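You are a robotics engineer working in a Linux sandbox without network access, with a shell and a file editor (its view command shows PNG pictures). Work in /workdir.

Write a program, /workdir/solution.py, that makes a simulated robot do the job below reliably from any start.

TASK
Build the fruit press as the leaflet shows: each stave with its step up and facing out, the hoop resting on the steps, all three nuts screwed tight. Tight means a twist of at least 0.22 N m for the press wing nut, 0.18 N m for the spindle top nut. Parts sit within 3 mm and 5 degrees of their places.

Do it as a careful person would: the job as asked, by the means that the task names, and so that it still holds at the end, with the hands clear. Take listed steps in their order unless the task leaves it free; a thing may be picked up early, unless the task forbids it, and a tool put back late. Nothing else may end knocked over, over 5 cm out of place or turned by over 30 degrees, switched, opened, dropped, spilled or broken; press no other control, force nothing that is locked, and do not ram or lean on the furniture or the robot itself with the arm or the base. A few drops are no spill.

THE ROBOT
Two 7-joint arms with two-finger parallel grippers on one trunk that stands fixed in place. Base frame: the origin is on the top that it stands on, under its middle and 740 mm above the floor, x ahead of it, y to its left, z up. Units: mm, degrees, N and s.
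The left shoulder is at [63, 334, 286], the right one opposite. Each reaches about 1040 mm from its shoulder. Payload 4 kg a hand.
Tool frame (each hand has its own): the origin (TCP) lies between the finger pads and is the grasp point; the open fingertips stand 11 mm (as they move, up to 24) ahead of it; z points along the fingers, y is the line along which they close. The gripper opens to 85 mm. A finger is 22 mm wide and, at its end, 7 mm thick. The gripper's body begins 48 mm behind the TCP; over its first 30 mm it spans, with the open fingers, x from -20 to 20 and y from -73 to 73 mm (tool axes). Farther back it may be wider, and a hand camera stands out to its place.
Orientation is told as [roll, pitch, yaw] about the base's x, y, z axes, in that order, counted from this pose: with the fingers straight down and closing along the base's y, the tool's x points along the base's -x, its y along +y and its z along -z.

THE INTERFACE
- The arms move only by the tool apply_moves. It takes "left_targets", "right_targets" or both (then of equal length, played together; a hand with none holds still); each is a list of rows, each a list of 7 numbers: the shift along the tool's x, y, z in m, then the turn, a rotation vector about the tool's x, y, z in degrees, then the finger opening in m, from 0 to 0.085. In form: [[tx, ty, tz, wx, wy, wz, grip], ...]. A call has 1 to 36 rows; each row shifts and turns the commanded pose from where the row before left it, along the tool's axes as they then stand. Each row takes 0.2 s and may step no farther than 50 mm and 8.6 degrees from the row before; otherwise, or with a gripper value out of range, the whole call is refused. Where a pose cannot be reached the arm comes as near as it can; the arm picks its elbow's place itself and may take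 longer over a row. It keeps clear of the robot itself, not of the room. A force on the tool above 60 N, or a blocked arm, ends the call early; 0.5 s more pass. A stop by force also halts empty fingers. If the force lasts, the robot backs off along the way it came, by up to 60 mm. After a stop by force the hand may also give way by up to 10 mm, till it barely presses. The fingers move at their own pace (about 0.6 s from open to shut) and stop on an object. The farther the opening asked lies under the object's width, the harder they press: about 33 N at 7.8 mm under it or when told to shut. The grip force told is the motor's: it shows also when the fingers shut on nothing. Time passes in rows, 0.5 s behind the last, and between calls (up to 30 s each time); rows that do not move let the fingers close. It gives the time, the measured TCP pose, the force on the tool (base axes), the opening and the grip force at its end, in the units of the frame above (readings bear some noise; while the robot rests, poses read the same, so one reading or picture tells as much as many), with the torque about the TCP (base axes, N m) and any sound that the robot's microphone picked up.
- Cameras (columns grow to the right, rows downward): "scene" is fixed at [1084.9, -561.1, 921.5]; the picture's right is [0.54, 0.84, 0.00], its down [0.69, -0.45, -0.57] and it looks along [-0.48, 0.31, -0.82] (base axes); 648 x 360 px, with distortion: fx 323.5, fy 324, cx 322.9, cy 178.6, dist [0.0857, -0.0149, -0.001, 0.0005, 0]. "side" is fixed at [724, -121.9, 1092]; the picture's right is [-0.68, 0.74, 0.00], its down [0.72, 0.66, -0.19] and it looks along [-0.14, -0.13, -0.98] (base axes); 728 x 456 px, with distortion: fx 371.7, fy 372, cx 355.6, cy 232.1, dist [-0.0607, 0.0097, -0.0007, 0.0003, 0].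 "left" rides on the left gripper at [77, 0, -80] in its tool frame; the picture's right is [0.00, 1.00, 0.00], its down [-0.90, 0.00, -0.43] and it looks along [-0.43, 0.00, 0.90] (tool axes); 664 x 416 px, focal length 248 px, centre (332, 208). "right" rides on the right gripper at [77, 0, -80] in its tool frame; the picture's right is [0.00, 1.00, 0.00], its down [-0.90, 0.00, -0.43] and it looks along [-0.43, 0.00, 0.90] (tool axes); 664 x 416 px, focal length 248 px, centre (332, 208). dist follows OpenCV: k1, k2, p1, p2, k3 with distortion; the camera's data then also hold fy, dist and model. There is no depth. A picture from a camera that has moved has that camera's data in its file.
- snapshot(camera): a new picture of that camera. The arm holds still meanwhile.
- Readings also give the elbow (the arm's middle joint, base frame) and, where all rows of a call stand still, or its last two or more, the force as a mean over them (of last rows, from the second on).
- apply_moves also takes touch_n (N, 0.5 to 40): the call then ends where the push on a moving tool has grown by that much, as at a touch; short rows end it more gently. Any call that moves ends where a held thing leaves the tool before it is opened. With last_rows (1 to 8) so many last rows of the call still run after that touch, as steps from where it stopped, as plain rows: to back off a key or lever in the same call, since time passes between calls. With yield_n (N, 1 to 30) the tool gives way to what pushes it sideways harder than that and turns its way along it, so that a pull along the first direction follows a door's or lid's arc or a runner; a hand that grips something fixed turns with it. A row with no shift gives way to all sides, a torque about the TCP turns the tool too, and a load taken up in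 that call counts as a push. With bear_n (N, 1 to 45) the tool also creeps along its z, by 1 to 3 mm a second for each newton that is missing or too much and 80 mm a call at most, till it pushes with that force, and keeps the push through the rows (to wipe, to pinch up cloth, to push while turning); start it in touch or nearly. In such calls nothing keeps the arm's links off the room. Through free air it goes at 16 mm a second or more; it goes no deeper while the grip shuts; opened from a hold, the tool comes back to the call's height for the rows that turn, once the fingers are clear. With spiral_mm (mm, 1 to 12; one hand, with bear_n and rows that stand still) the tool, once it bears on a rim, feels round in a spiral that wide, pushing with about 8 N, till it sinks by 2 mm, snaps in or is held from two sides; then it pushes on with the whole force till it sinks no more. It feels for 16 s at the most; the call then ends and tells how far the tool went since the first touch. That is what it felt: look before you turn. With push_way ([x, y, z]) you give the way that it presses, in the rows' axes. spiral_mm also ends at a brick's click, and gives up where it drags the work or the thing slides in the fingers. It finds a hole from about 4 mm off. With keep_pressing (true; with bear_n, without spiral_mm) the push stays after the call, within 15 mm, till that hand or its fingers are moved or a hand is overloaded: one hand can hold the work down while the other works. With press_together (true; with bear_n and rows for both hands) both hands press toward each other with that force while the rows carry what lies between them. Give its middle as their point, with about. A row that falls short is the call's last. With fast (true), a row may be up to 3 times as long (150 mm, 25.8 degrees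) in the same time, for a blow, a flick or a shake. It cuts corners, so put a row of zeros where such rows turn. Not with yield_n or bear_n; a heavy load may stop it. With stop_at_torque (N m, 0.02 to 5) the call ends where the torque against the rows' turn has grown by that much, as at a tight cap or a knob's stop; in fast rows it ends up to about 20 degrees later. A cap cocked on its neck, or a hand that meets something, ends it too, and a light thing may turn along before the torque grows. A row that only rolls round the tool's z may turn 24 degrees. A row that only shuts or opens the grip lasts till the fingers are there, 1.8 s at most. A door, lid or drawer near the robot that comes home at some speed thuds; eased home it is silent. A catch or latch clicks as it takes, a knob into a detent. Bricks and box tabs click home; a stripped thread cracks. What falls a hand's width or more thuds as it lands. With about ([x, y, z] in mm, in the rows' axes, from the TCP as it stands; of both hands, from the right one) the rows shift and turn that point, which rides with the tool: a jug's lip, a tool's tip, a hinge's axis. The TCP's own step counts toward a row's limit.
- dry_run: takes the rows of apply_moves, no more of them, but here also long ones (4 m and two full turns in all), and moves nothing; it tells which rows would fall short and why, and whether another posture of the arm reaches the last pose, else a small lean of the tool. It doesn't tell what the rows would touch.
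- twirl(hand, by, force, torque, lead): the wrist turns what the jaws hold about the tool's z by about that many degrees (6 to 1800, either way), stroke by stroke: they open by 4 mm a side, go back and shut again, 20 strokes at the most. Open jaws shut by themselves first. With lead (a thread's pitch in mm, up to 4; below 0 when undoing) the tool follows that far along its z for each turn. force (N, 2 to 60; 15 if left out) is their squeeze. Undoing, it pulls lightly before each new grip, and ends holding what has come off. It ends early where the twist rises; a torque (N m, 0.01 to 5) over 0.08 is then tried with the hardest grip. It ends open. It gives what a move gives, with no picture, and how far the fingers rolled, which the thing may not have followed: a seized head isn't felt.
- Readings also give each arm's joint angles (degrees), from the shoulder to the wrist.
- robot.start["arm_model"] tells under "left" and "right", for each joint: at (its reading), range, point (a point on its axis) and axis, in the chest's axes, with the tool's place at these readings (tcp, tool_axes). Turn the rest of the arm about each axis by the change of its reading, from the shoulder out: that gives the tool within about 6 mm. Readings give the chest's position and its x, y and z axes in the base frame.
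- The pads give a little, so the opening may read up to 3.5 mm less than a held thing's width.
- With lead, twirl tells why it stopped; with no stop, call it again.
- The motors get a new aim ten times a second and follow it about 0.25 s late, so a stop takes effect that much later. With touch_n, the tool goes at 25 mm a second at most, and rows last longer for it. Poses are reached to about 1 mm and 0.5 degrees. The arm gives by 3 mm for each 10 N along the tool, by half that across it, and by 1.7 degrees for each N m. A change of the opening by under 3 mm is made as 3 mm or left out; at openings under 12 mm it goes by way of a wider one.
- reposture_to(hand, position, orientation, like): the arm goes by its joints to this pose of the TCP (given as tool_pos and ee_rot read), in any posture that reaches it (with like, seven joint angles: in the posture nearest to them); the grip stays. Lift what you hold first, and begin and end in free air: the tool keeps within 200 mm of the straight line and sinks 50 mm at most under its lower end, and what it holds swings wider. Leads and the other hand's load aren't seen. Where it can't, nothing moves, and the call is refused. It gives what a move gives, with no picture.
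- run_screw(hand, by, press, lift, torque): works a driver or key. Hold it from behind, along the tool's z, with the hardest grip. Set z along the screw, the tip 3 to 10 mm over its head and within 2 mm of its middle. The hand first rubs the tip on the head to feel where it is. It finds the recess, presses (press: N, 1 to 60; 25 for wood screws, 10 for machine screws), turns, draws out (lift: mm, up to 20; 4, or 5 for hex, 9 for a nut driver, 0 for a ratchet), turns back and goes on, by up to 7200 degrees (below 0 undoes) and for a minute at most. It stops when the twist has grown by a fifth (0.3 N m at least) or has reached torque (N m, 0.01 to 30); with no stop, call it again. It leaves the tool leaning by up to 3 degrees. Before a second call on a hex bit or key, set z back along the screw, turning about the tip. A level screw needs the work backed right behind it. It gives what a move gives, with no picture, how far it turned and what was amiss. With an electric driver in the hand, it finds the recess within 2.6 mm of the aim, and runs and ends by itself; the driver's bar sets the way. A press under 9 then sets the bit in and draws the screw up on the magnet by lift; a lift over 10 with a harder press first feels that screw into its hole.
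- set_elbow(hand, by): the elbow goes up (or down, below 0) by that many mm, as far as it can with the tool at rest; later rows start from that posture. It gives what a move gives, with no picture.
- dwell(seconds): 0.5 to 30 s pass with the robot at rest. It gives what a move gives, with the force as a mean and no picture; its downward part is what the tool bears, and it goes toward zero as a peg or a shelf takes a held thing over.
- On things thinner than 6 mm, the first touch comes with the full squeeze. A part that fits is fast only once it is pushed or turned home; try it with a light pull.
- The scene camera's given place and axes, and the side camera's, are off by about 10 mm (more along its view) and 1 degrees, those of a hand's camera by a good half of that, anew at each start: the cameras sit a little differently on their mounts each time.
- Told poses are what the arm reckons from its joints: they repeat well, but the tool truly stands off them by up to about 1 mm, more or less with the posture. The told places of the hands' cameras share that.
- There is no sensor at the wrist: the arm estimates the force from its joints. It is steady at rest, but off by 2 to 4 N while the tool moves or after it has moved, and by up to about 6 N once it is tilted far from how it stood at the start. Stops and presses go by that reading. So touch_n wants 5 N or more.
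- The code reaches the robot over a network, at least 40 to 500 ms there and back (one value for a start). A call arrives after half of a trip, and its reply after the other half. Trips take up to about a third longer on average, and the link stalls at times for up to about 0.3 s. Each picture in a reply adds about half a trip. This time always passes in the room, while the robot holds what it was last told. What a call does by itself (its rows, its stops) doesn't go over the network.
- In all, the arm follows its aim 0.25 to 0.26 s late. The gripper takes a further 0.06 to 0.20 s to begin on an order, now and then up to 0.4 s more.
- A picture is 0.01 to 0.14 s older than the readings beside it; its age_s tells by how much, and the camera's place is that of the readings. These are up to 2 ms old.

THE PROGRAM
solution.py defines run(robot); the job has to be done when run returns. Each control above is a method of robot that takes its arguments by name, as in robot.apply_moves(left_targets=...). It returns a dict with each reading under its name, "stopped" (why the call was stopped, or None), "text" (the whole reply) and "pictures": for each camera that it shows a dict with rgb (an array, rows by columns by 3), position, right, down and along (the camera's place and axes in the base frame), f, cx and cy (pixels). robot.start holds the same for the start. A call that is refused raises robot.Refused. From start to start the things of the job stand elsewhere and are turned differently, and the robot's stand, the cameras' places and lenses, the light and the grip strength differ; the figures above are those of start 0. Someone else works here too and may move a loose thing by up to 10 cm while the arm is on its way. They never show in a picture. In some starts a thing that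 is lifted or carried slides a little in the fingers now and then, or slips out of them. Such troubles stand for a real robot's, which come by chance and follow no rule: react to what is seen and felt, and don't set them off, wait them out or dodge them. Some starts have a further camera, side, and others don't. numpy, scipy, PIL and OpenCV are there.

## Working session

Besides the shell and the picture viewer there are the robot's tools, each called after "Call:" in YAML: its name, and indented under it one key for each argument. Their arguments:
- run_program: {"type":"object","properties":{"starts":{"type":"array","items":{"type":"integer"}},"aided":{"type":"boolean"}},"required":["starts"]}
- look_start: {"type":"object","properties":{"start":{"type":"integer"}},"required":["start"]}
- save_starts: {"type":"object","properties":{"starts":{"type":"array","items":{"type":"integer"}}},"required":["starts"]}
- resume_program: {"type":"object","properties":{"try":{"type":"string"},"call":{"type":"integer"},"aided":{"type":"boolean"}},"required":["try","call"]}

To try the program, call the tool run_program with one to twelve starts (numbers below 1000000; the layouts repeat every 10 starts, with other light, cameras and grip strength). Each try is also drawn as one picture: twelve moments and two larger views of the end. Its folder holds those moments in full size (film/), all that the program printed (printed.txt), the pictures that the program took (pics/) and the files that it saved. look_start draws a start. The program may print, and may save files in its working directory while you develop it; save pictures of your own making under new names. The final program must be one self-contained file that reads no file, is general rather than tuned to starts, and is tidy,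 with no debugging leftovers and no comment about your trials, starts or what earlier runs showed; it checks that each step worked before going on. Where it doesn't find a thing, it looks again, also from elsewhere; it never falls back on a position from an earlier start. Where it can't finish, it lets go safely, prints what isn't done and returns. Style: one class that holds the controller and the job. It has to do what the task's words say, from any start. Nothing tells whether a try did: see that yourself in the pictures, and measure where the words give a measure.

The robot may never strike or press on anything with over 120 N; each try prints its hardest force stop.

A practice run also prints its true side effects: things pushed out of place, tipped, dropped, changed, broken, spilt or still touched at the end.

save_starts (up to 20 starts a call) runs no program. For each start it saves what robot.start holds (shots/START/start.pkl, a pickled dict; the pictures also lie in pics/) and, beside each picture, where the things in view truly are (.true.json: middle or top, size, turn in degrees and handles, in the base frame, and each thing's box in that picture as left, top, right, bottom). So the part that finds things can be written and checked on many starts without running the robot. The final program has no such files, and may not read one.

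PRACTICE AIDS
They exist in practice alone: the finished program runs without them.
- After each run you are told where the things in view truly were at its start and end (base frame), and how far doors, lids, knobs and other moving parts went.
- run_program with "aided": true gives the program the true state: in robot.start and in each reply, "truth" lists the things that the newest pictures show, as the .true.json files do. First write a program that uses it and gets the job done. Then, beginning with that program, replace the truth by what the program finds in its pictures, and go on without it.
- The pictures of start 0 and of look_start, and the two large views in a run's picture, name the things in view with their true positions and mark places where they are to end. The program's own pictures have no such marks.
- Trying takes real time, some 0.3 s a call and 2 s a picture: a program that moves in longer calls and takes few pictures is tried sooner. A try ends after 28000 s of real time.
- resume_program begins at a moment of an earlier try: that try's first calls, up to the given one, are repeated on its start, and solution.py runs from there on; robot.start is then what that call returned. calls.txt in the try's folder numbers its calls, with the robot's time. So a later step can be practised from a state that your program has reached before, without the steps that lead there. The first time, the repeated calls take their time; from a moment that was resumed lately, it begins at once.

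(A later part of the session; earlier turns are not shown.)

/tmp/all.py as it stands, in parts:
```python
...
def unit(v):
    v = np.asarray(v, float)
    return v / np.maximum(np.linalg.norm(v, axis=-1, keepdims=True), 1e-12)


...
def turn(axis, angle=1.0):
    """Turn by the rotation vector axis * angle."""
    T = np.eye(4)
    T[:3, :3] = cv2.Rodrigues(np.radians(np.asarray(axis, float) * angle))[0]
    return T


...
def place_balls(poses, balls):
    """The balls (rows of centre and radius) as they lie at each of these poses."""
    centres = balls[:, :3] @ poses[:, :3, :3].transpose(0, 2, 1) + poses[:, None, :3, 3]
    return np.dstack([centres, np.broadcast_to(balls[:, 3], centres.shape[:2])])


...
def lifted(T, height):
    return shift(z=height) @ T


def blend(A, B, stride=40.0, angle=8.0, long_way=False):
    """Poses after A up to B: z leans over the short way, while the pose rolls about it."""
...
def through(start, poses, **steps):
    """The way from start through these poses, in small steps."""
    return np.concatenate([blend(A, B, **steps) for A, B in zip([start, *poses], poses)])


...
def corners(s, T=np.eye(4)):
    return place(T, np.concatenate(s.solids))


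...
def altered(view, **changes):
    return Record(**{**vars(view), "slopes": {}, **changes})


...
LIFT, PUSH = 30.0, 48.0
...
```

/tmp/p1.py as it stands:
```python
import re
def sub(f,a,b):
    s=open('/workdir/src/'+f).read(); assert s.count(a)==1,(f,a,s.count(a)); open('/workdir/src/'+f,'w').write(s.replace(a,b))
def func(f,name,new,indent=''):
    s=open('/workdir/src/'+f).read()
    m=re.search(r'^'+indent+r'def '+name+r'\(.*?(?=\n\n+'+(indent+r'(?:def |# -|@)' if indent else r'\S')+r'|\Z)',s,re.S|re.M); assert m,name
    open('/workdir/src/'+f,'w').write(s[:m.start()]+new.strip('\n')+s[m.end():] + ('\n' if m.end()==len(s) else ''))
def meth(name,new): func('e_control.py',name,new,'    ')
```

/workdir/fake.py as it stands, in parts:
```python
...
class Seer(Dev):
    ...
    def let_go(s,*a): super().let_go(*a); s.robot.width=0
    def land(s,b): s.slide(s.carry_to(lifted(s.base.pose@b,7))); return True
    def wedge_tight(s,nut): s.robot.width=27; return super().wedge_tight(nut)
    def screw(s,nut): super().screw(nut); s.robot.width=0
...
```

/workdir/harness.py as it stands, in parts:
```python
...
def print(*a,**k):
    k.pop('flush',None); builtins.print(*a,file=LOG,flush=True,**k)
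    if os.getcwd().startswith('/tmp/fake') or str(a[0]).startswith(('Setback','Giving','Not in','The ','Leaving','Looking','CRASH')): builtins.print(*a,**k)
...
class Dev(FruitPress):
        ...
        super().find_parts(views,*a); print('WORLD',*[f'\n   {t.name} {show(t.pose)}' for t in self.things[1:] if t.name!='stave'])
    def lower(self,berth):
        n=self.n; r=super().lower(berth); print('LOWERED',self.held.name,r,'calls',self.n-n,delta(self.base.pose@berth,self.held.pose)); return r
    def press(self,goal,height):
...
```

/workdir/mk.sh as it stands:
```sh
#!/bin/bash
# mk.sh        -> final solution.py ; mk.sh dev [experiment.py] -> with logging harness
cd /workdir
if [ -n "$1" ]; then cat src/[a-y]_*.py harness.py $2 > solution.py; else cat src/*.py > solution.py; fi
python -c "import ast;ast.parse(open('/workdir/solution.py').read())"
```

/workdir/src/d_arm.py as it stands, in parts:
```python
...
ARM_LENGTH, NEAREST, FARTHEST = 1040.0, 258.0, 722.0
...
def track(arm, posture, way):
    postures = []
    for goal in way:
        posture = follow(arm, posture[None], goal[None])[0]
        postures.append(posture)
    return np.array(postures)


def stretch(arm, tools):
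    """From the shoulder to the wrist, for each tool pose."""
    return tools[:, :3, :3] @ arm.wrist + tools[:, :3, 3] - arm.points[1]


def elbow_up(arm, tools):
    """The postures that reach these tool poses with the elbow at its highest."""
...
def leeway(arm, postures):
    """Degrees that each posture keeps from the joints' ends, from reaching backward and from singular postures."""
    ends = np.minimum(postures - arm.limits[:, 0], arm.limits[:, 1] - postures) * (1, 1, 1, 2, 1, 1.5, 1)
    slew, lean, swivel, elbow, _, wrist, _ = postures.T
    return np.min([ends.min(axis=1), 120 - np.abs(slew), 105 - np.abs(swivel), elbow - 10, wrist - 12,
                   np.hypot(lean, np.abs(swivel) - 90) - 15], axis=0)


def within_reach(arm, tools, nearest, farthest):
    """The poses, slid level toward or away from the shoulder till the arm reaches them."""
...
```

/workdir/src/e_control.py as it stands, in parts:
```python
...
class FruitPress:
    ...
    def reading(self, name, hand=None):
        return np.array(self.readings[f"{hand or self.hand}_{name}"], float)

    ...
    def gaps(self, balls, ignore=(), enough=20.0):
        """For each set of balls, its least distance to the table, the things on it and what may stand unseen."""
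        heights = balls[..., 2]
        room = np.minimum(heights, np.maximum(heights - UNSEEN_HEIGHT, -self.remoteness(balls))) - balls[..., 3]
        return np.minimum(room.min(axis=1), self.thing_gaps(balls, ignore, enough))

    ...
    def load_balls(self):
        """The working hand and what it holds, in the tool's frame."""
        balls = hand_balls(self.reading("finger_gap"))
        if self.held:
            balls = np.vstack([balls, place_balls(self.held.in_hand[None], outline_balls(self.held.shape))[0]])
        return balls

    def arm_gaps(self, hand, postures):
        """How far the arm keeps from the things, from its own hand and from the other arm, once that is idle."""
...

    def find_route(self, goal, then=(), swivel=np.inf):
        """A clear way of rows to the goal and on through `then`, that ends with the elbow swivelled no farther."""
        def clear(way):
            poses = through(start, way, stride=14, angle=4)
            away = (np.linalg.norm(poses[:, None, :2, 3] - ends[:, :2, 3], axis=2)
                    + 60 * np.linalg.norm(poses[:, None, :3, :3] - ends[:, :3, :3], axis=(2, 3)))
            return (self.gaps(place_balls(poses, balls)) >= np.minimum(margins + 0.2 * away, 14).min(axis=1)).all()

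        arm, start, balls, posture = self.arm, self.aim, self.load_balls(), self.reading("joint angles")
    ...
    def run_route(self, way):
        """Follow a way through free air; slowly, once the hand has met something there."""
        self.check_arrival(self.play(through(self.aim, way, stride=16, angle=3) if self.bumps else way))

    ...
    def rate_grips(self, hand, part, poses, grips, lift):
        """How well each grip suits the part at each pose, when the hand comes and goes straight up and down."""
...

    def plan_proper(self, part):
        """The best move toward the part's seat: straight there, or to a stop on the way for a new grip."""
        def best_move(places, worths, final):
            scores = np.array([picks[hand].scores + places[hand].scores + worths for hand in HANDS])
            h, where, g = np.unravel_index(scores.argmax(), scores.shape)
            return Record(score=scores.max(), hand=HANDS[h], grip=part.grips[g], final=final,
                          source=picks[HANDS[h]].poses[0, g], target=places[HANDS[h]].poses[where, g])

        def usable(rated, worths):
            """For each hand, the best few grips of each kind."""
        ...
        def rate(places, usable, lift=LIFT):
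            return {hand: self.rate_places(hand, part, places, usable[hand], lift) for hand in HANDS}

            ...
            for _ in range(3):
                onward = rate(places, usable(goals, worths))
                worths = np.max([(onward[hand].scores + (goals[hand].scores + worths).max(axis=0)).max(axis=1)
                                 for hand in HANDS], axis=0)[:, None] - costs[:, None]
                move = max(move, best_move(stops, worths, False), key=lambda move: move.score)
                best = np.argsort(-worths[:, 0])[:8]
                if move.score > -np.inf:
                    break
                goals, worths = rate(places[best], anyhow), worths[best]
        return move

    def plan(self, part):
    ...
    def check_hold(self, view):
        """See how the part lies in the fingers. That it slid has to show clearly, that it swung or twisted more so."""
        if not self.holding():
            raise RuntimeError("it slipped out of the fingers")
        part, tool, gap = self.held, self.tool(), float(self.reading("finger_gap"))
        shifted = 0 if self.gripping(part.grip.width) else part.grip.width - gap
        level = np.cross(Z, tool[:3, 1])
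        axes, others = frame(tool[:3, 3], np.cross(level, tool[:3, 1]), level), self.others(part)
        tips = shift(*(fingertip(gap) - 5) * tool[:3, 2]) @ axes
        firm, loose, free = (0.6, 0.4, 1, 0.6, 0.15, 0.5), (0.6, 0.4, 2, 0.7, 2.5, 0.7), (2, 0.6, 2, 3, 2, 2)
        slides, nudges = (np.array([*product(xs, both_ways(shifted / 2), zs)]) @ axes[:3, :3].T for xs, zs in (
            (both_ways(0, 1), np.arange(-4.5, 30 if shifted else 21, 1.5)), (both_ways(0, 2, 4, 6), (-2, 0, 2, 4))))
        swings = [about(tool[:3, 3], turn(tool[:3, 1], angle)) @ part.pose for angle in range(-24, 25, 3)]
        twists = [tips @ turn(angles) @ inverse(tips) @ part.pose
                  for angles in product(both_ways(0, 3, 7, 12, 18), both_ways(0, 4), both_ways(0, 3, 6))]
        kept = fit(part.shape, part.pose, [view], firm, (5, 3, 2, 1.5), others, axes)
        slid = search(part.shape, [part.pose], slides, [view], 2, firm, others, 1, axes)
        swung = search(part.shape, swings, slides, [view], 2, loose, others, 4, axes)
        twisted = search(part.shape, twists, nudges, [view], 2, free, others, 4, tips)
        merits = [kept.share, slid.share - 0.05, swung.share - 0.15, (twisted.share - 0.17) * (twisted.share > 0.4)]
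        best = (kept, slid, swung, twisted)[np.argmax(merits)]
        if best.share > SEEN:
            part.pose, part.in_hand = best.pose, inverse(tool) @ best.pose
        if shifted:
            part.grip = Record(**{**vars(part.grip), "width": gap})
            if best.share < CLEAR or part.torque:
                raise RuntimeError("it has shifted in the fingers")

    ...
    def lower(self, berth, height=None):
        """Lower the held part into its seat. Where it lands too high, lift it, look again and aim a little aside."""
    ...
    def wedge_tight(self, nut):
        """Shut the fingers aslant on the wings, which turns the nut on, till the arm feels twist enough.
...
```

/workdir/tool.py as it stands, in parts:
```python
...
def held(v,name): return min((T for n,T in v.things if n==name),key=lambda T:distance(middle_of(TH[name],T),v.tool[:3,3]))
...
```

View /workdir/runs/024_start76/film.png

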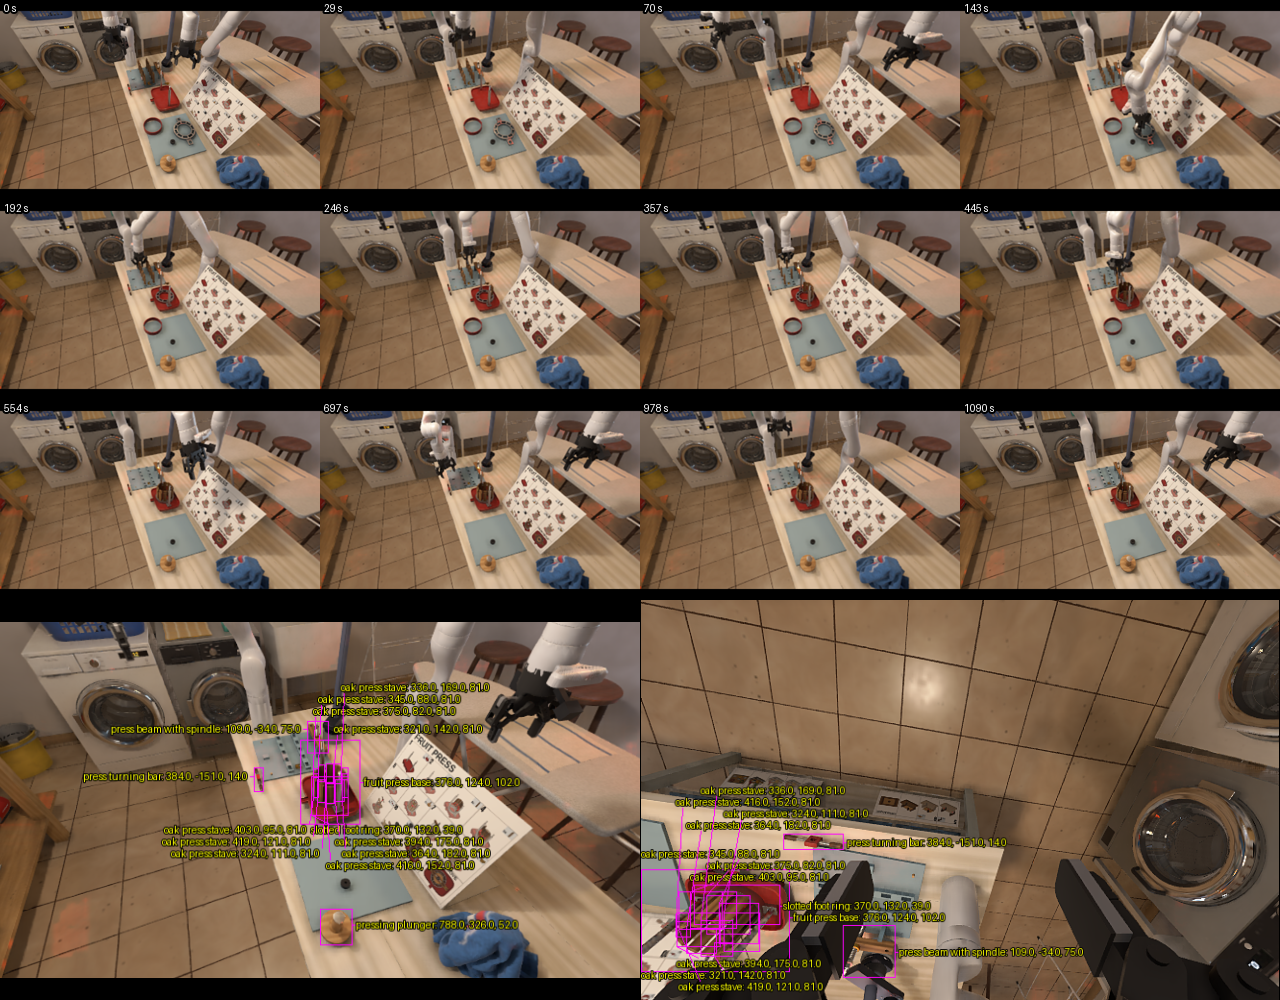

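```bash
cd /workdir && export OMP_NUM_THREADS=1 && python - <<'E'
exec(open('/tmp/p1.py').read())
meth('find_route','''
    def low_way(self, goal, balls, long_way):
        """The way to the goal that keeps the load as low as the things beneath it allow, should it fall."""
        way = np.array([self.aim, *blend(self.aim, goal, stride=30, long_way=long_way)])
        ends = way[[0, -1], 2, 3]
        way[:, 2, 3], low = ends.min(), np.arange(len(way))
        while len(low) and way[:, 2, 3].max() < ends.max() + 270:
            low = low[self.gaps(place_balls(way[low], balls), enough=24) < 22]
            way[low, 2, 3] += 12
        heights = ndimage.maximum_filter1d(way[:, 2, 3], 3)
        heights[[0, -1]] = np.maximum(heights[[0, -1]], ends)
        way[:, 2, 3] = np.minimum(np.maximum.accumulate(heights), np.maximum.accumulate(heights[::-1])[::-1])
        return np.concatenate([through(self.aim, way), [goal]])

    def ways_to(self, goal, balls):
        """Ways to the goal, clear or not: low with a load, then straight, then ever higher and bowed aside."""
        start = self.aim
        for long_way in (False, True):
            if self.held:
                yield self.low_way(goal, balls, long_way)
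            yield blend(start, goal, long_way=long_way)
        for aside, rise, long_way in product((0, 120, -120), (0, 45, 90, 140, 200, 270), (False, True)):
            A, B = (lifted(T, max(start[2, 3], goal[2, 3]) + rise - T[2, 3]) for T in (start, goal))
            level_leg = blend(A, B, long_way=long_way)
            bow = np.sin(np.linspace(0, np.pi, len(level_leg) + 1)[1:, None])
            level_leg[:, :3, 3] += aside * bow * unit(np.cross(Z, B[:3, 3] - A[:3, 3]))
            yield np.concatenate([blend(start, A), level_leg, blend(B, goal)])

    def find_route(self, goal, then=(), swivel=np.inf):
        """A clear way of rows to the goal and on through `then`, that ends with the elbow swivelled no farther."""
        def clear(way):
            poses = through(start, way, stride=14, angle=4)
            away = (np.linalg.norm(poses[:, None, :2, 3] - ends[:, :2, 3], axis=2)
                    + 60 * np.linalg.norm(poses[:, None, :3, :3] - ends[:, :3, :3], axis=(2, 3)))
            return (self.gaps(place_balls(poses, balls)) >= np.minimum(margins + 0.2 * away, 14).min(axis=1)).all()

        arm, start, balls, posture = self.arm, self.aim, self.load_balls(), self.reading("joint angles")
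        ends = np.array([start, goal])
        spans = np.linalg.norm(stretch(arm, ends), axis=1)
        margins = np.clip(self.gaps(place_balls(ends, balls)) - 1.5, (-np.inf, -1), 8)
        least_leeway = min(4, leeway(arm, posture[None])[0] - 1)
        least_gap = min(8, self.arm_gaps(self.hand, posture[None])[0] - 6)
        for way in self.ways_to(goal, balls):
            way = within_reach(arm, way, min(NEAREST + 15, *spans), max(FARTHEST - 15, *spans))
            way = through(start, [*way[:-1], goal], stride=48, angle=8.4)
            postures = track(arm, posture, [*way, *through(goal, [goal, *then])])
            if (leeway(arm, postures).min() > least_leeway and abs(postures[-1, 2]) < swivel
                    and self.arm_gaps(self.hand, postures).min() > least_gap and clear(way)):
                return way
        return None
''')
sub('e_control.py','''    def plan_proper(self, part):
''','''    def shortened(self, part, move):
        """The move, begun and ended at those twins of its poses between which the wrist has little to turn."""
        scores, rolls, poses = [], [], [move.source @ part.twins, move.target @ part.twins]
        for twins, lift in zip(poses, (LIFT, part.lift if move.final else LIFT)):
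            scores.append(self.rate_grips(move.hand, part, twins, [move.grip], lift))
            rolls.append(elbow_up(self.arms[move.hand], twins @ move.grip.pose)[:, 6:])
        merits = scores[0] + scores[1].T - np.abs(rolls[0] - rolls[1].T) / 200
        first, last = np.unravel_index(merits.argmax(), merits.shape)
        return altered(move, source=poses[0][first], target=poses[1][last])

    def plan_proper(self, part):
''')
sub('e_control.py','''                goals, worths = rate(places[best], anyhow), worths[best]
        return move
''','''                goals, worths = rate(places[best], anyhow), worths[best]
        return self.shortened(part, move) if move.score > -np.inf else move
''')
sub('e_control.py','''part.grip = Record(**{**vars(part.grip), "width": gap})''','''part.grip = altered(part.grip, width=gap)''')
s=open('harness.py').read()
s=s.replace("def lower(self,berth):\n        n=self.n; r=super().lower(berth)","def lower(self,berth,*a):\n        n=self.n; r=super().lower(berth,*a)")
open('harness.py','w').write(s)
s=open('fake.py').read()
s=s.replace("def wedge_tight(s,nut): s.robot.width=27; return super().wedge_tight(nut)","def wedge_tight(s,nut): s.robot.width=27; super().wedge_tight(nut); return True")
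s=s.replace("    def land(s,b):","""    def run_route(s,way):
        if s.held:
            low=[corners(s.held.shape,T@s.held.in_hand)[:,2].min() for T in way]; print('CARRY',s.held.name,len(way),np.round(low).astype(int).tolist())
        super().run_route(way)
    def land(s,b):""")
open('fake.py','w').write(s)
E
grep -n "def altered" -A4 src/*.py; ./mk.sh dev && time python fake.py 6 > /tmp/f6.txt 2>&1; grep -E "CARRY|PLAN|Setback|Giving|The press|Not in|!!|Error|Trace" /tmp/f6.txt | cut -c1-220
```

```text
src/c_vision.py:194:def altered(view, **changes):
src/c_vision.py-195-    return Record(**{**vars(view), "slopes": {}, **changes})
src/c_vision.py-196-
src/c_vision.py-197-
src/c_vision.py-198-def favouring(view, colour):
PLAN ring left final True score -2.8 w24.5 grip [27.0, 43.2, 30.8] rpy [0.0, -10.0, -36.0] tilt 10->10 to [368.5, 131.3, 30.0] rpy [0.0, 0.0, -138.0] 6.1s
CARRY ring 18 [38, 38, 62, 96, 129, 163, 196, 230, 230, 230, 230, 230, 230, 230, 230, 230, 230, 220]
PLAN stave left final True score 2.4 w12 grip [0.3, 0.0, 82.5] rpy [0.0, 8.0, 0.0] tilt 8->8 to [393.5, 174.6, 30.0] rpy [0.0, 0.0, 150.0] 0.7s
CARRY stave 21 [70, 102, 134, 134, 134, 134, 134, 134, 133, 162, 190, 218, 229, 230, 230, 206, 206, 206, 206, 173, 140]
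PLAN stave left final True score 4.0 w12 grip [-0.3, 0.0, 82.5] rpy [0.0, 8.0, 180.0] tilt 8->8 to [335.0, 168.5, 30.0] rpy [0.0, 0.0, -138.0] 1.3s
CARRY stave 28 [50, 50, 50, 49, 49, 49, 79, 109, 121, 157, 181, 205, 217, 229, 229, 229, 229, 217, 217, 193, 169, 139, 139, 139, 140, 140, 140, 140]
PLAN stave left final True score 2.4 w12 grip [-0.3, 0.0, 82.5] rpy [0.0, -8.0, 0.0] tilt 8->8 to [322.8, 111.0, 30.0] rpy [0.0, 0.0, -66.0] 0.8s
CARRY stave 38 [66, 94, 122, 134, 134, 134, 133, 133, 133, 133, 133, 133, 133, 133, 133, 133, 133, 134, 134, 134, 133, 133, 169, 193, 217, 229, 229, 229, 229, 229, 229, 229, 230, 230, 230, 218, 179, 140]
PLAN stave left final True score 2.5 w12 grip [0.0, 0.0, 90.5] rpy [0.0, 0.0, 180.0] tilt 0->0 to [363.3, 181.0, 30.0] rpy [0.0, 0.0, -174.0] 0.5s
CARRY stave 32 [50, 50, 50, 80, 110, 134, 134, 134, 134, 134, 134, 134, 134, 134, 134, 134, 134, 158, 182, 218, 230, 230, 230, 230, 218, 188, 158, 158, 158, 158, 158, 140]
PLAN stave left final True score 2.4 w12 grip [0.0, 0.0, 90.5] rpy [0.0, 0.0, 0.0] tilt 0->0 to [319.6, 141.7, 30.0] rpy [0.0, 0.0, -102.0] 0.6s
CARRY stave 34 [66, 94, 122, 134, 134, 134, 134, 134, 134, 134, 134, 134, 134, 134, 134, 134, 134, 134, 164, 194, 230, 230, 230, 230, 230, 230, 230, 230, 230, 206, 182, 158, 158, 140]
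PLAN stave left final True score 2.9 w12 grip [4.3, 0.0, 81.9] rpy [0.0, -8.0, 180.0] tilt 8->8 to [343.5, 88.0, 30.0] rpy [0.0, 0.0, -30.0] 0.6s
CARRY stave 19 [50, 50, 50, 86, 122, 134, 134, 134, 134, 134, 134, 162, 190, 218, 230, 230, 230, 185, 140]
PLAN stave left final True score 4.7 w12 grip [0.0, 0.0, 82.5] rpy [0.0, 0.0, 180.0] tilt 0->0 to [402.0, 94.1, 30.0] rpy [0.0, 0.0, 42.0] 1.0s
CARRY stave 21 [77, 116, 155, 194, 194, 170, 146, 146, 146, 146, 146, 146, 146, 146, 146, 146, 146, 146, 146, 146, 140]
PLAN stave left final True score 3.1 w12 grip [-4.3, 0.0, 81.9] rpy [0.0, -8.0, 0.0] tilt 8->8 to [414.2, 151.6, 30.0] rpy [0.0, 0.0, 114.0] 0.8s
CARRY stave 18 [50, 50, 50, 50, 86, 122, 158, 194, 212, 230, 230, 230, 218, 206, 206, 206, 173, 140]
PLAN stave left final True score 2.9 w12 grip [0.0, 0.0, 90.5] rpy [0.0, 0.0, 180.0] tilt 0->0 to [373.7, 81.6, 30.0] rpy [0.0, 0.0, 6.0] 0.5s
CARRY stave 16 [50, 50, 50, 50, 78, 106, 134, 134, 134, 134, 134, 134, 146, 158, 158, 140]
PLAN stave left final True score 2.9 w12 grip [0.0, 0.0, 82.5] rpy [0.0, 0.0, 0.0] tilt 0->0 to [417.4, 120.9, 30.0] rpy [0.0, 0.0, 78.0] 0.7s
CARRY stave 13 [50, 50, 62, 74, 92, 110, 134, 158, 158, 158, 158, 158, 140]
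PLAN hoop left final True score 3.4 w4 grip [53.5, 0.0, 33.9] rpy [0.0, 0.0, -90.0] tilt 0->0 to [368.5, 131.3, 125.0] rpy [0.0, 0.0, -158.0] 3.3s
CARRY hoop 17 [38, 38, 62, 62, 92, 122, 152, 182, 206, 230, 230, 230, 230, 230, 230, 230, 213]
PLAN plunger left final False score -4.2 w26 grip [-2.6, 0.0, 91.7] rpy [0.0, -15.0, 0.0] tilt 15->15 to [528.5, 31.3, 0.0] rpy [0.0, 0.0, 20.0] 3.3s
CARRY plunger 16 [42, 42, 42, 42, 42, 42, 42, 42, 42, 42, 42, 42, 42, 30, 30, 30]
PLAN plunger left final True score 1.8 w26 grip [0.0, 0.0, 97.0] rpy [0.0, 0.0, 0.0] tilt 0->0 to [368.5, 131.3, 30.0] rpy [0.0, 0.0, -78.0] 2.4s
CARRY plunger 15 [30, 48, 66, 66, 102, 138, 174, 174, 174, 174, 174, 174, 194, 215, 215]
PLAN beam left final True score 4.7 w10 grip [0.0, 0.0, 86.0] rpy [0.0, 0.0, -90.0] tilt 0->0 to [368.5, 131.3, 170.0] rpy [0.0, 0.0, -138.0] 0.3s
CARRY beam 18 [77, 89, 89, 119, 149, 167, 185, 185, 185, 209, 233, 233, 233, 233, 221, 203, 185, 182]
PLAN wing nut left final False score -9.8 w42 grip [0.0, 18.1, 18.7] rpy [0.0, 80.0, 90.0] tilt 7->62 to [468.5, -28.7, 2.7] rpy [18.0, 0.0, -30.0] 7.0s
CARRY wing nut 22 [68, 98, 128, 128, 128, 128, 128, 128, 127, 127, 126, 126, 126, 126, 126, 127, 128, 129, 130, 97, 63, 30]
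PLAN wing nut left final True score 4.3 w42 grip [0.0, 0.0, 28.9] rpy [0.0, 0.0, -90.0] tilt 18->0 to [307.6, 76.4, 186.0] rpy [0.0, 0.0, -138.0] 2.3s
CARRY wing nut 24 [30, 30, 30, 30, 30, 30, 30, 54, 54, 66, 102, 126, 150, 162, 162, 199, 211, 223, 223, 235, 235, 235, 235, 231]
   !! leeway [  98.7   22.5   71.2  112.2  -24.1   62.4 -176.5]
   !! leeway [  98.7   22.5   71.2  112.2  -24.1   62.4 -176.5]
   !! leeway [  98.7   22.5   71.2  112.2  -24.1   62.4 -176.5]
   !! leeway [ 101.    20.5   73.3  109.7  -21.5   65.8 -178.9]
   !! leeway [ 103.2   18.6   75.1  106.9  -19.2   69.3 -181.2]
PLAN wing nut left final False score -26.2 w11 grip [7.2, 26.4, 5.5] rpy [90.0, 0.0, 150.0] tilt 12->30 to [285.5, -68.5, 26.3] rpy [90.0, 0.0, -48.6] 27.5s
CARRY wing nut 13 [54, 78, 114, 150, 150, 150, 118, 86, 54, 54, 54, 55, 47]
PLAN wing nut left final False score -4.9 w42 grip [0.0, -11.6, 22.2] rpy [0.0, 60.0, -90.0] tilt 30->60 to [468.5, -28.7, 0.0] rpy [0.0, 0.0, 150.0] 9.0s
CARRY wing nut 24 [398, 361, 324, 287, 251, 214, 177, 140, 104, 67, 30, 30, 30, 30, 30, 30, 30, 30, 30, 30, 30, 30, 30, 30]
PLAN wing nut left final True score 4.7 w42 grip [0.0, 0.0, 28.9] rpy [0.0, 0.0, -90.0] tilt 0->0 to [429.4, 186.2, 186.0] rpy [0.0, 0.0, -138.0] 2.2s
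CARRY wing nut 8 [30, 30, 30, 30, 60, 91, 121, 121]
CARRY wing nut 6 [231, 231, 231, 243, 243, 231]
   !! leeway [  53.3   20.6   43.1  104.6  -15.9   61.  -177.9]
   !! leeway [  54.2   20.8   44.4  104.6  -16.5   61.2 -182.5]
   !! leeway [  54.2   20.8   44.4  104.6  -16.5   61.2 -182.5]
   !! leeway [  54.2   20.8   44.4  104.6  -16.5   61.2 -182.5]
   !! leeway [  55.    21.1   45.7  104.7  -17.    61.3 -187.1]
   !! leeway [  55.9   21.4   46.9  104.7  -17.6   61.5 -191.7]
   !! leeway [  55.9   21.4   46.9  104.7  -17.6   61.5 -191.7]
   !! leeway [  55.9   21.4   46.9  104.7  -17.6   61.5 -191.7]
   !! leeway [  56.8   19.6   47.8  102.2  -15.9   65.2 -193.2]
   !! leeway [  57.7   18.1   48.4   99.5  -14.4   68.8 -194.7]
   !! leeway [  58.1   20.3   45.4   98.2  -16.    68.8 -190.4]
   !! leeway [  58.4   22.6   42.3   96.5  -17.6   68.9 -186.1]
   !! leeway [  58.5   25.    39.2   94.3  -19.1   69.  -181.8]
   !! leeway [  58.5   27.6   36.2   91.7  -20.4   69.3 -177.5]
PLAN bar right final False score -18.9 w27.6 grip [0.0, 19.6, 26.5] rpy [0.0, 45.0, 90.0] tilt 45->45 to [428.5, -48.7, -0.0] rpy [0.0, 0.0, -120.0] 0.8s
CARRY bar 7 [30, 30, 30, 59, 88, 117, 117]
CARRY bar 8 [117, 117, 117, 117, 150, 184, 217, 217]
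CARRY bar 8 [217, 217, 217, 217, 247, 277, 307, 307]
CARRY bar 25 [295, 281, 264, 248, 232, 217, 202, 188, 174, 161, 148, 136, 124, 114, 104, 94, 85, 77, 69, 62, 55, 48, 42, 36, 30]
PLAN bar right final True score 2.5 w27.6 grip [0.0, 0.0, 25.9] rpy [0.0, 0.0, 0.0] tilt 0->0 to [368.5, 131.3, 230.5] rpy [0.0, 0.0, -138.0] 0.3s
CARRY bar 15 [30, 54, 66, 90, 126, 150, 174, 198, 222, 246, 282, 282, 282, 282, 275]
PLAN top nut left final True score -0.3 w27 grip [0.0, 0.0, 29.0] rpy [0.0, 0.0, 0.0] tilt 0->0 to [368.5, 131.3, 242.5] rpy [0.0, 0.0, 42.0] 3.3s
CARRY top nut 28 [50, 50, 50, 50, 50, 50, 50, 50, 50, 50, 50, 50, 82, 114, 146, 170, 194, 230, 230, 266, 278, 278, 278, 278, 290, 290, 290, 287]
The press is built and its three nuts are tight.
real	1m55.486s
user	1m54.826s
sys	0m0.612s
```

```bash
cd /workdir && grep -n "altered(" src/*.py; grep -n "slopes" src/c_vision.py; awk '/PLAN bar right final False/{f=1} /PLAN bar right final True/{f=0} f' /tmp/f6.txt | grep "^#" | grep -v snap | cut -c1-200 | sed -e 's/  */ /g' -e 's/F \[.*gap/gap/';  awk '/PLAN wing nut left final False score -4.9/{f=1} /PLAN bar right final False/{f=0} f' /tmp/f6.txt | grep "^#" | grep -v snap | head -24| cut -c1-200 | sed -e 's/  */ /g' -e 's/F \[.*gap/gap/'
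```

```text
src/c_vision.py:194:def altered(view, **changes):
src/c_vision.py:201:    return altered(view, free=view.free * (0.25 + 0.75 * near))
src/d_arm.py:165:    view, pads = altered(view, pose=CAMERA, free=np.ones_like(view.free)), pad_shape()
src/e_control.py:646:        return altered(move, source=poses[0][first], target=poses[1][last])
src/e_control.py:804:            part.grip = altered(part.grip, width=gap)
22:                  free=np.ones(rgb.shape[:2], np.uint8), slopes={}, table=table)
95:            slopes = [((project(view, place(n, points)) - pixels) * normals).sum(axis=1) / 1e-3 for n in nudged]
96:            measures.append((np.stack(slopes, axis=1), *find_edges(view, pixels, normals, reach), scales))
115:    """Per pixel, the products of the colour slopes, scaled so that a clear edge counts 1."""
116:    if blur not in view.slopes:
120:        view.slopes[blur] = cv2.GaussianBlur(products.astype(np.float32), (0, 0), blur) * np.float32(1 + 0.6 * blur)
121:    return view.slopes[blur]
195:    return Record(**{**vars(view), "slopes": {}, **changes})
#491 t890.5 l change_to.travel 27 at [387.7 565. 400. ] [ -0. 0. -145.] gap 85.0 0.0 J [ 1 15 50 77 -11 93 13]
#492 t890.5 l change_to.swing_to at [387.7 565. 400. ] [ 0. 0. -145.] gap 85.0 0.0 J [-36 12 0 76 0 92 1]
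#493 t891.4 r set_fingers.set_fingers 1 at [ 387.7 -564.7 400. ] [ -0. 0. 145.] gap 39.6 0.0 J [-36 12 0 76 0 92 1]
#494 t894.7 r approach.travel 13 at [ 397.5 -166.5 88. ] [ -0. -45. 132.1] gap 39.6 0.0 J [ -8 49 -13 99 -26 67 -33]
#496 t896.2 r grasp.grasp 4 10 at [ 397.5 -166.5 33. ] [ 0. -45. 132.1] gap 39.6 0.0 J [ -8 55 -13 98 -26 61 -30]
#497 t897.1 r set_fingers.set_fingers 1 at [ 397.5 -166.5 33. ] [ 0. -45. 132.1] gap 27.6 33.0 J [ -8 55 -13 98 -26 61 -30]
#498 t898.2 r advance.fetch 2 at [ 397.5 -166.5 63. ] [ 0. -45. 132.1] gap 27.6 33.0 J [ -8 52 -13 99 -26 64 -32]
#500 t900.3 r travel.withdraw 7 at [ 397.5 -166.5 150. ] [ 0. -45. 132.1] gap 27.6 33.0 J [ -9 42 -14 97 -26 74 -37]
#501 t902.6 r travel.withdraw 8 at [ 397.5 -166.5 250. ] [ 0. -45. 132.1] gap 27.6 33.0 J [ -9 33 -14 91 -27 87 -44]
#502 t904.9 r travel.withdraw 8 at [ 397.5 -166.5 340. ] [ 0. -45. 132.1] gap 27.6 33.0 J [-10 27 -15 82 -28 99 -51]
#503 t910.6 r set_down.travel 25 at [445.4 -58.5 56.5] [ -0. 45. -30.] gap 27.6 33.0 J [ -9 75 -58 71 18 78 113]
#505 t911.7 r advance.set_down 2 6 at [445.4 -58.5 23.5] [ 0. 45. -30.] gap 27.6 33.0 J [ -8 78 -56 70 19 76 114]
#506 t912.6 r set_fingers.set_fingers 1 at [445.4 -58.5 23.5] [ 0. 45. -30.] gap 39.6 0.0 J [ -8 78 -56 70 19 76 114]
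#507 t913.7 r let_go.rise 2 at [445.4 -58.5 63.5] [ 0. 45. -30.] gap 39.6 0.0 J [ -9 75 -58 71 17 79 112]
#508 t915.2 r peek.travel 4 at [478.2 -54.3 148.5] [ -8.5 19.3 -32.8] gap 39.6 0.0 J [ 3 57 -52 68 25 85 99]
#509 t916.1 r set_fingers.set_fingers 1 at [478.2 -54.3 148.5] [ -8.5 19.3 -32.8] gap 85.0 0.0 J [ 3 57 -52 68 25 85 99]
#511 t919.2 r peek.travel 12 at [ 449.2 -159.2 106.7] [ -36.4 36.3 -132.2] gap 85.0 0.0 J [-41 59 -53 109 -8 39 69]
#395 t651.8 l set_fingers.set_fingers 1 at [ 306.3 -101.9 87. ] [-28.6 -2.9 -99.8] gap 56.0 0.0 J [ 43 54 -10 72 -13 76 -125]
#396 t659.7 l approach.travel 36 at [268.8 -83.2 226.3] [ -0. -30. 41.4] gap 56.0 0.0 J [ 57 41 -40 80 45 93 35]
#397 t661.2 l approach.travel 4 at [268.8 -83.2 92.9] [ 0. -30. 41.4] gap 56.0 0.0 J [ 59 52 -37 88 51 79 25]
#399 t662.7 l grasp.grasp 4 10 at [268.8 -83.2 37.9] [ 0. -30. 41.4] gap 56.0 0.0 J [ 60 57 -34 89 54 74 21]
#400 t663.6 l set_fingers.set_fingers 1 at [268.8 -83.2 37.9] [ 0. -30. 41.4] gap 42.0 33.0 J [ 60 57 -34 89 54 74 21]
#401 t664.7 l advance.fetch 2 at [268.8 -83.2 67.9] [ 0. -30. 41.4] gap 42.0 33.0 J [ 60 54 -36 89 53 77 23]
#403 t664.7 l travel.swing_to at [474.3 -18.6 420. ] [ 0. 60. 60.] gap 42.0 33.0 J [ 12 36 1 63 -57 101 107]
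#404 t670.2 l set_down.travel 24 at [474.3 -18.6 52.2] [ 0. 60. 60.] gap 42.0 33.0 J [ 12 65 0 80 -59 75 146]
#406 t671.3 l advance.set_down 2 6 at [474.3 -18.6 19.2] [-0. 60. 60.] gap 42.0 33.0 J [ 12 69 0 79 -59 74 148]
#407 t672.2 l set_fingers.set_fingers 1 at [474.3 -18.6 19.2] [ 0. 60. 60.] gap 56.0 0.0 J [ 12 69 0 79 -59 74 148]
#408 t673.3 l let_go.rise 2 at [474.3 -18.6 59.2] [-0. 60. 60.] gap 56.0 0.0 J [ 12 64 0 81 -59 76 145]
#409 t675.2 l peek.travel 6 at [511.8 0.7 59.6] [-4.4 26.4 28.5] gap 56.0 0.0 J [ 29 57 12 68 -34 74 144]
#410 t676.1 l set_fingers.set_fingers 1 at [511.8 0.7 59.6] [-4.4 26.4 28.5] gap 85.0 0.0 J [ 29 57 12 68 -34 74 144]
#412 t678.6 l peek.travel 9 at [477.5 -66.6 70.7] [ 28.6 -2.9 -20.2] gap 85.0 0.0 J [ 67 61 25 60 4 74 147]
#414 t679.5 l set_fingers.set_fingers 1 at [477.5 -66.6 70.7] [ 28.6 -2.9 -20.2] gap 56.0 0.0 J [ 67 61 25 60 4 74 147]
#415 t682.4 l approach.travel 11 at [468.5 -28.7 83.9] [ 0. -0. 60.] gap 56.0 0.0 J [ 59 47 32 84 -28 57 100]
#417 t683.9 l grasp.grasp 4 10 at [468.5 -28.7 28.9] [ 0. 0. 60.] gap 56.0 0.0 J [ 58 52 30 86 -31 50 102]
#418 t684.8 l set_fingers.set_fingers 1 at [468.5 -28.7 28.9] [ 0. 0. 60.] gap 42.0 33.0 J [ 58 52 30 86 -31 50 102]
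#419 t685.9 l advance.fetch 2 at [468.5 -28.7 58.9] [ 0. 0. 60.] gap 42.0 33.0 J [ 59 49 31 85 -29 54 101]
#421 t688.2 l travel.withdraw 8 at [468.5 -28.7 150. ] [ 0. 0. 60.] gap 42.0 33.0 J [ 60 42 34 80 -25 65 98]
#422 t688.2 l travel.swing_to at [529.4 186.2 259.9] [ 0. 0. -108.] gap 42.0 33.0 J [ 29 27 19 81 -9 74 -81]
#423 t690.1 l fit_in.travel 6 at [429.4 186.2 259.9] [ 0. 0. -108.] gap 42.0 33.0 J [ 36 15 19 99 -5 67 -88]
#425 t691.2 l advance.fit_in 2 at [429.4 186.2 239.9] [ -0. 0. -108.] gap 42.0 33.0 J [ 36 16 19 101 -6 64 -87]
#427 t692.1 l fit_in.land 1 at [429.4 186.2 221.9] [ 0. 0. -108.] gap 42.0 33.0 J [ 36 17 19 103 -6 60 -87]
```

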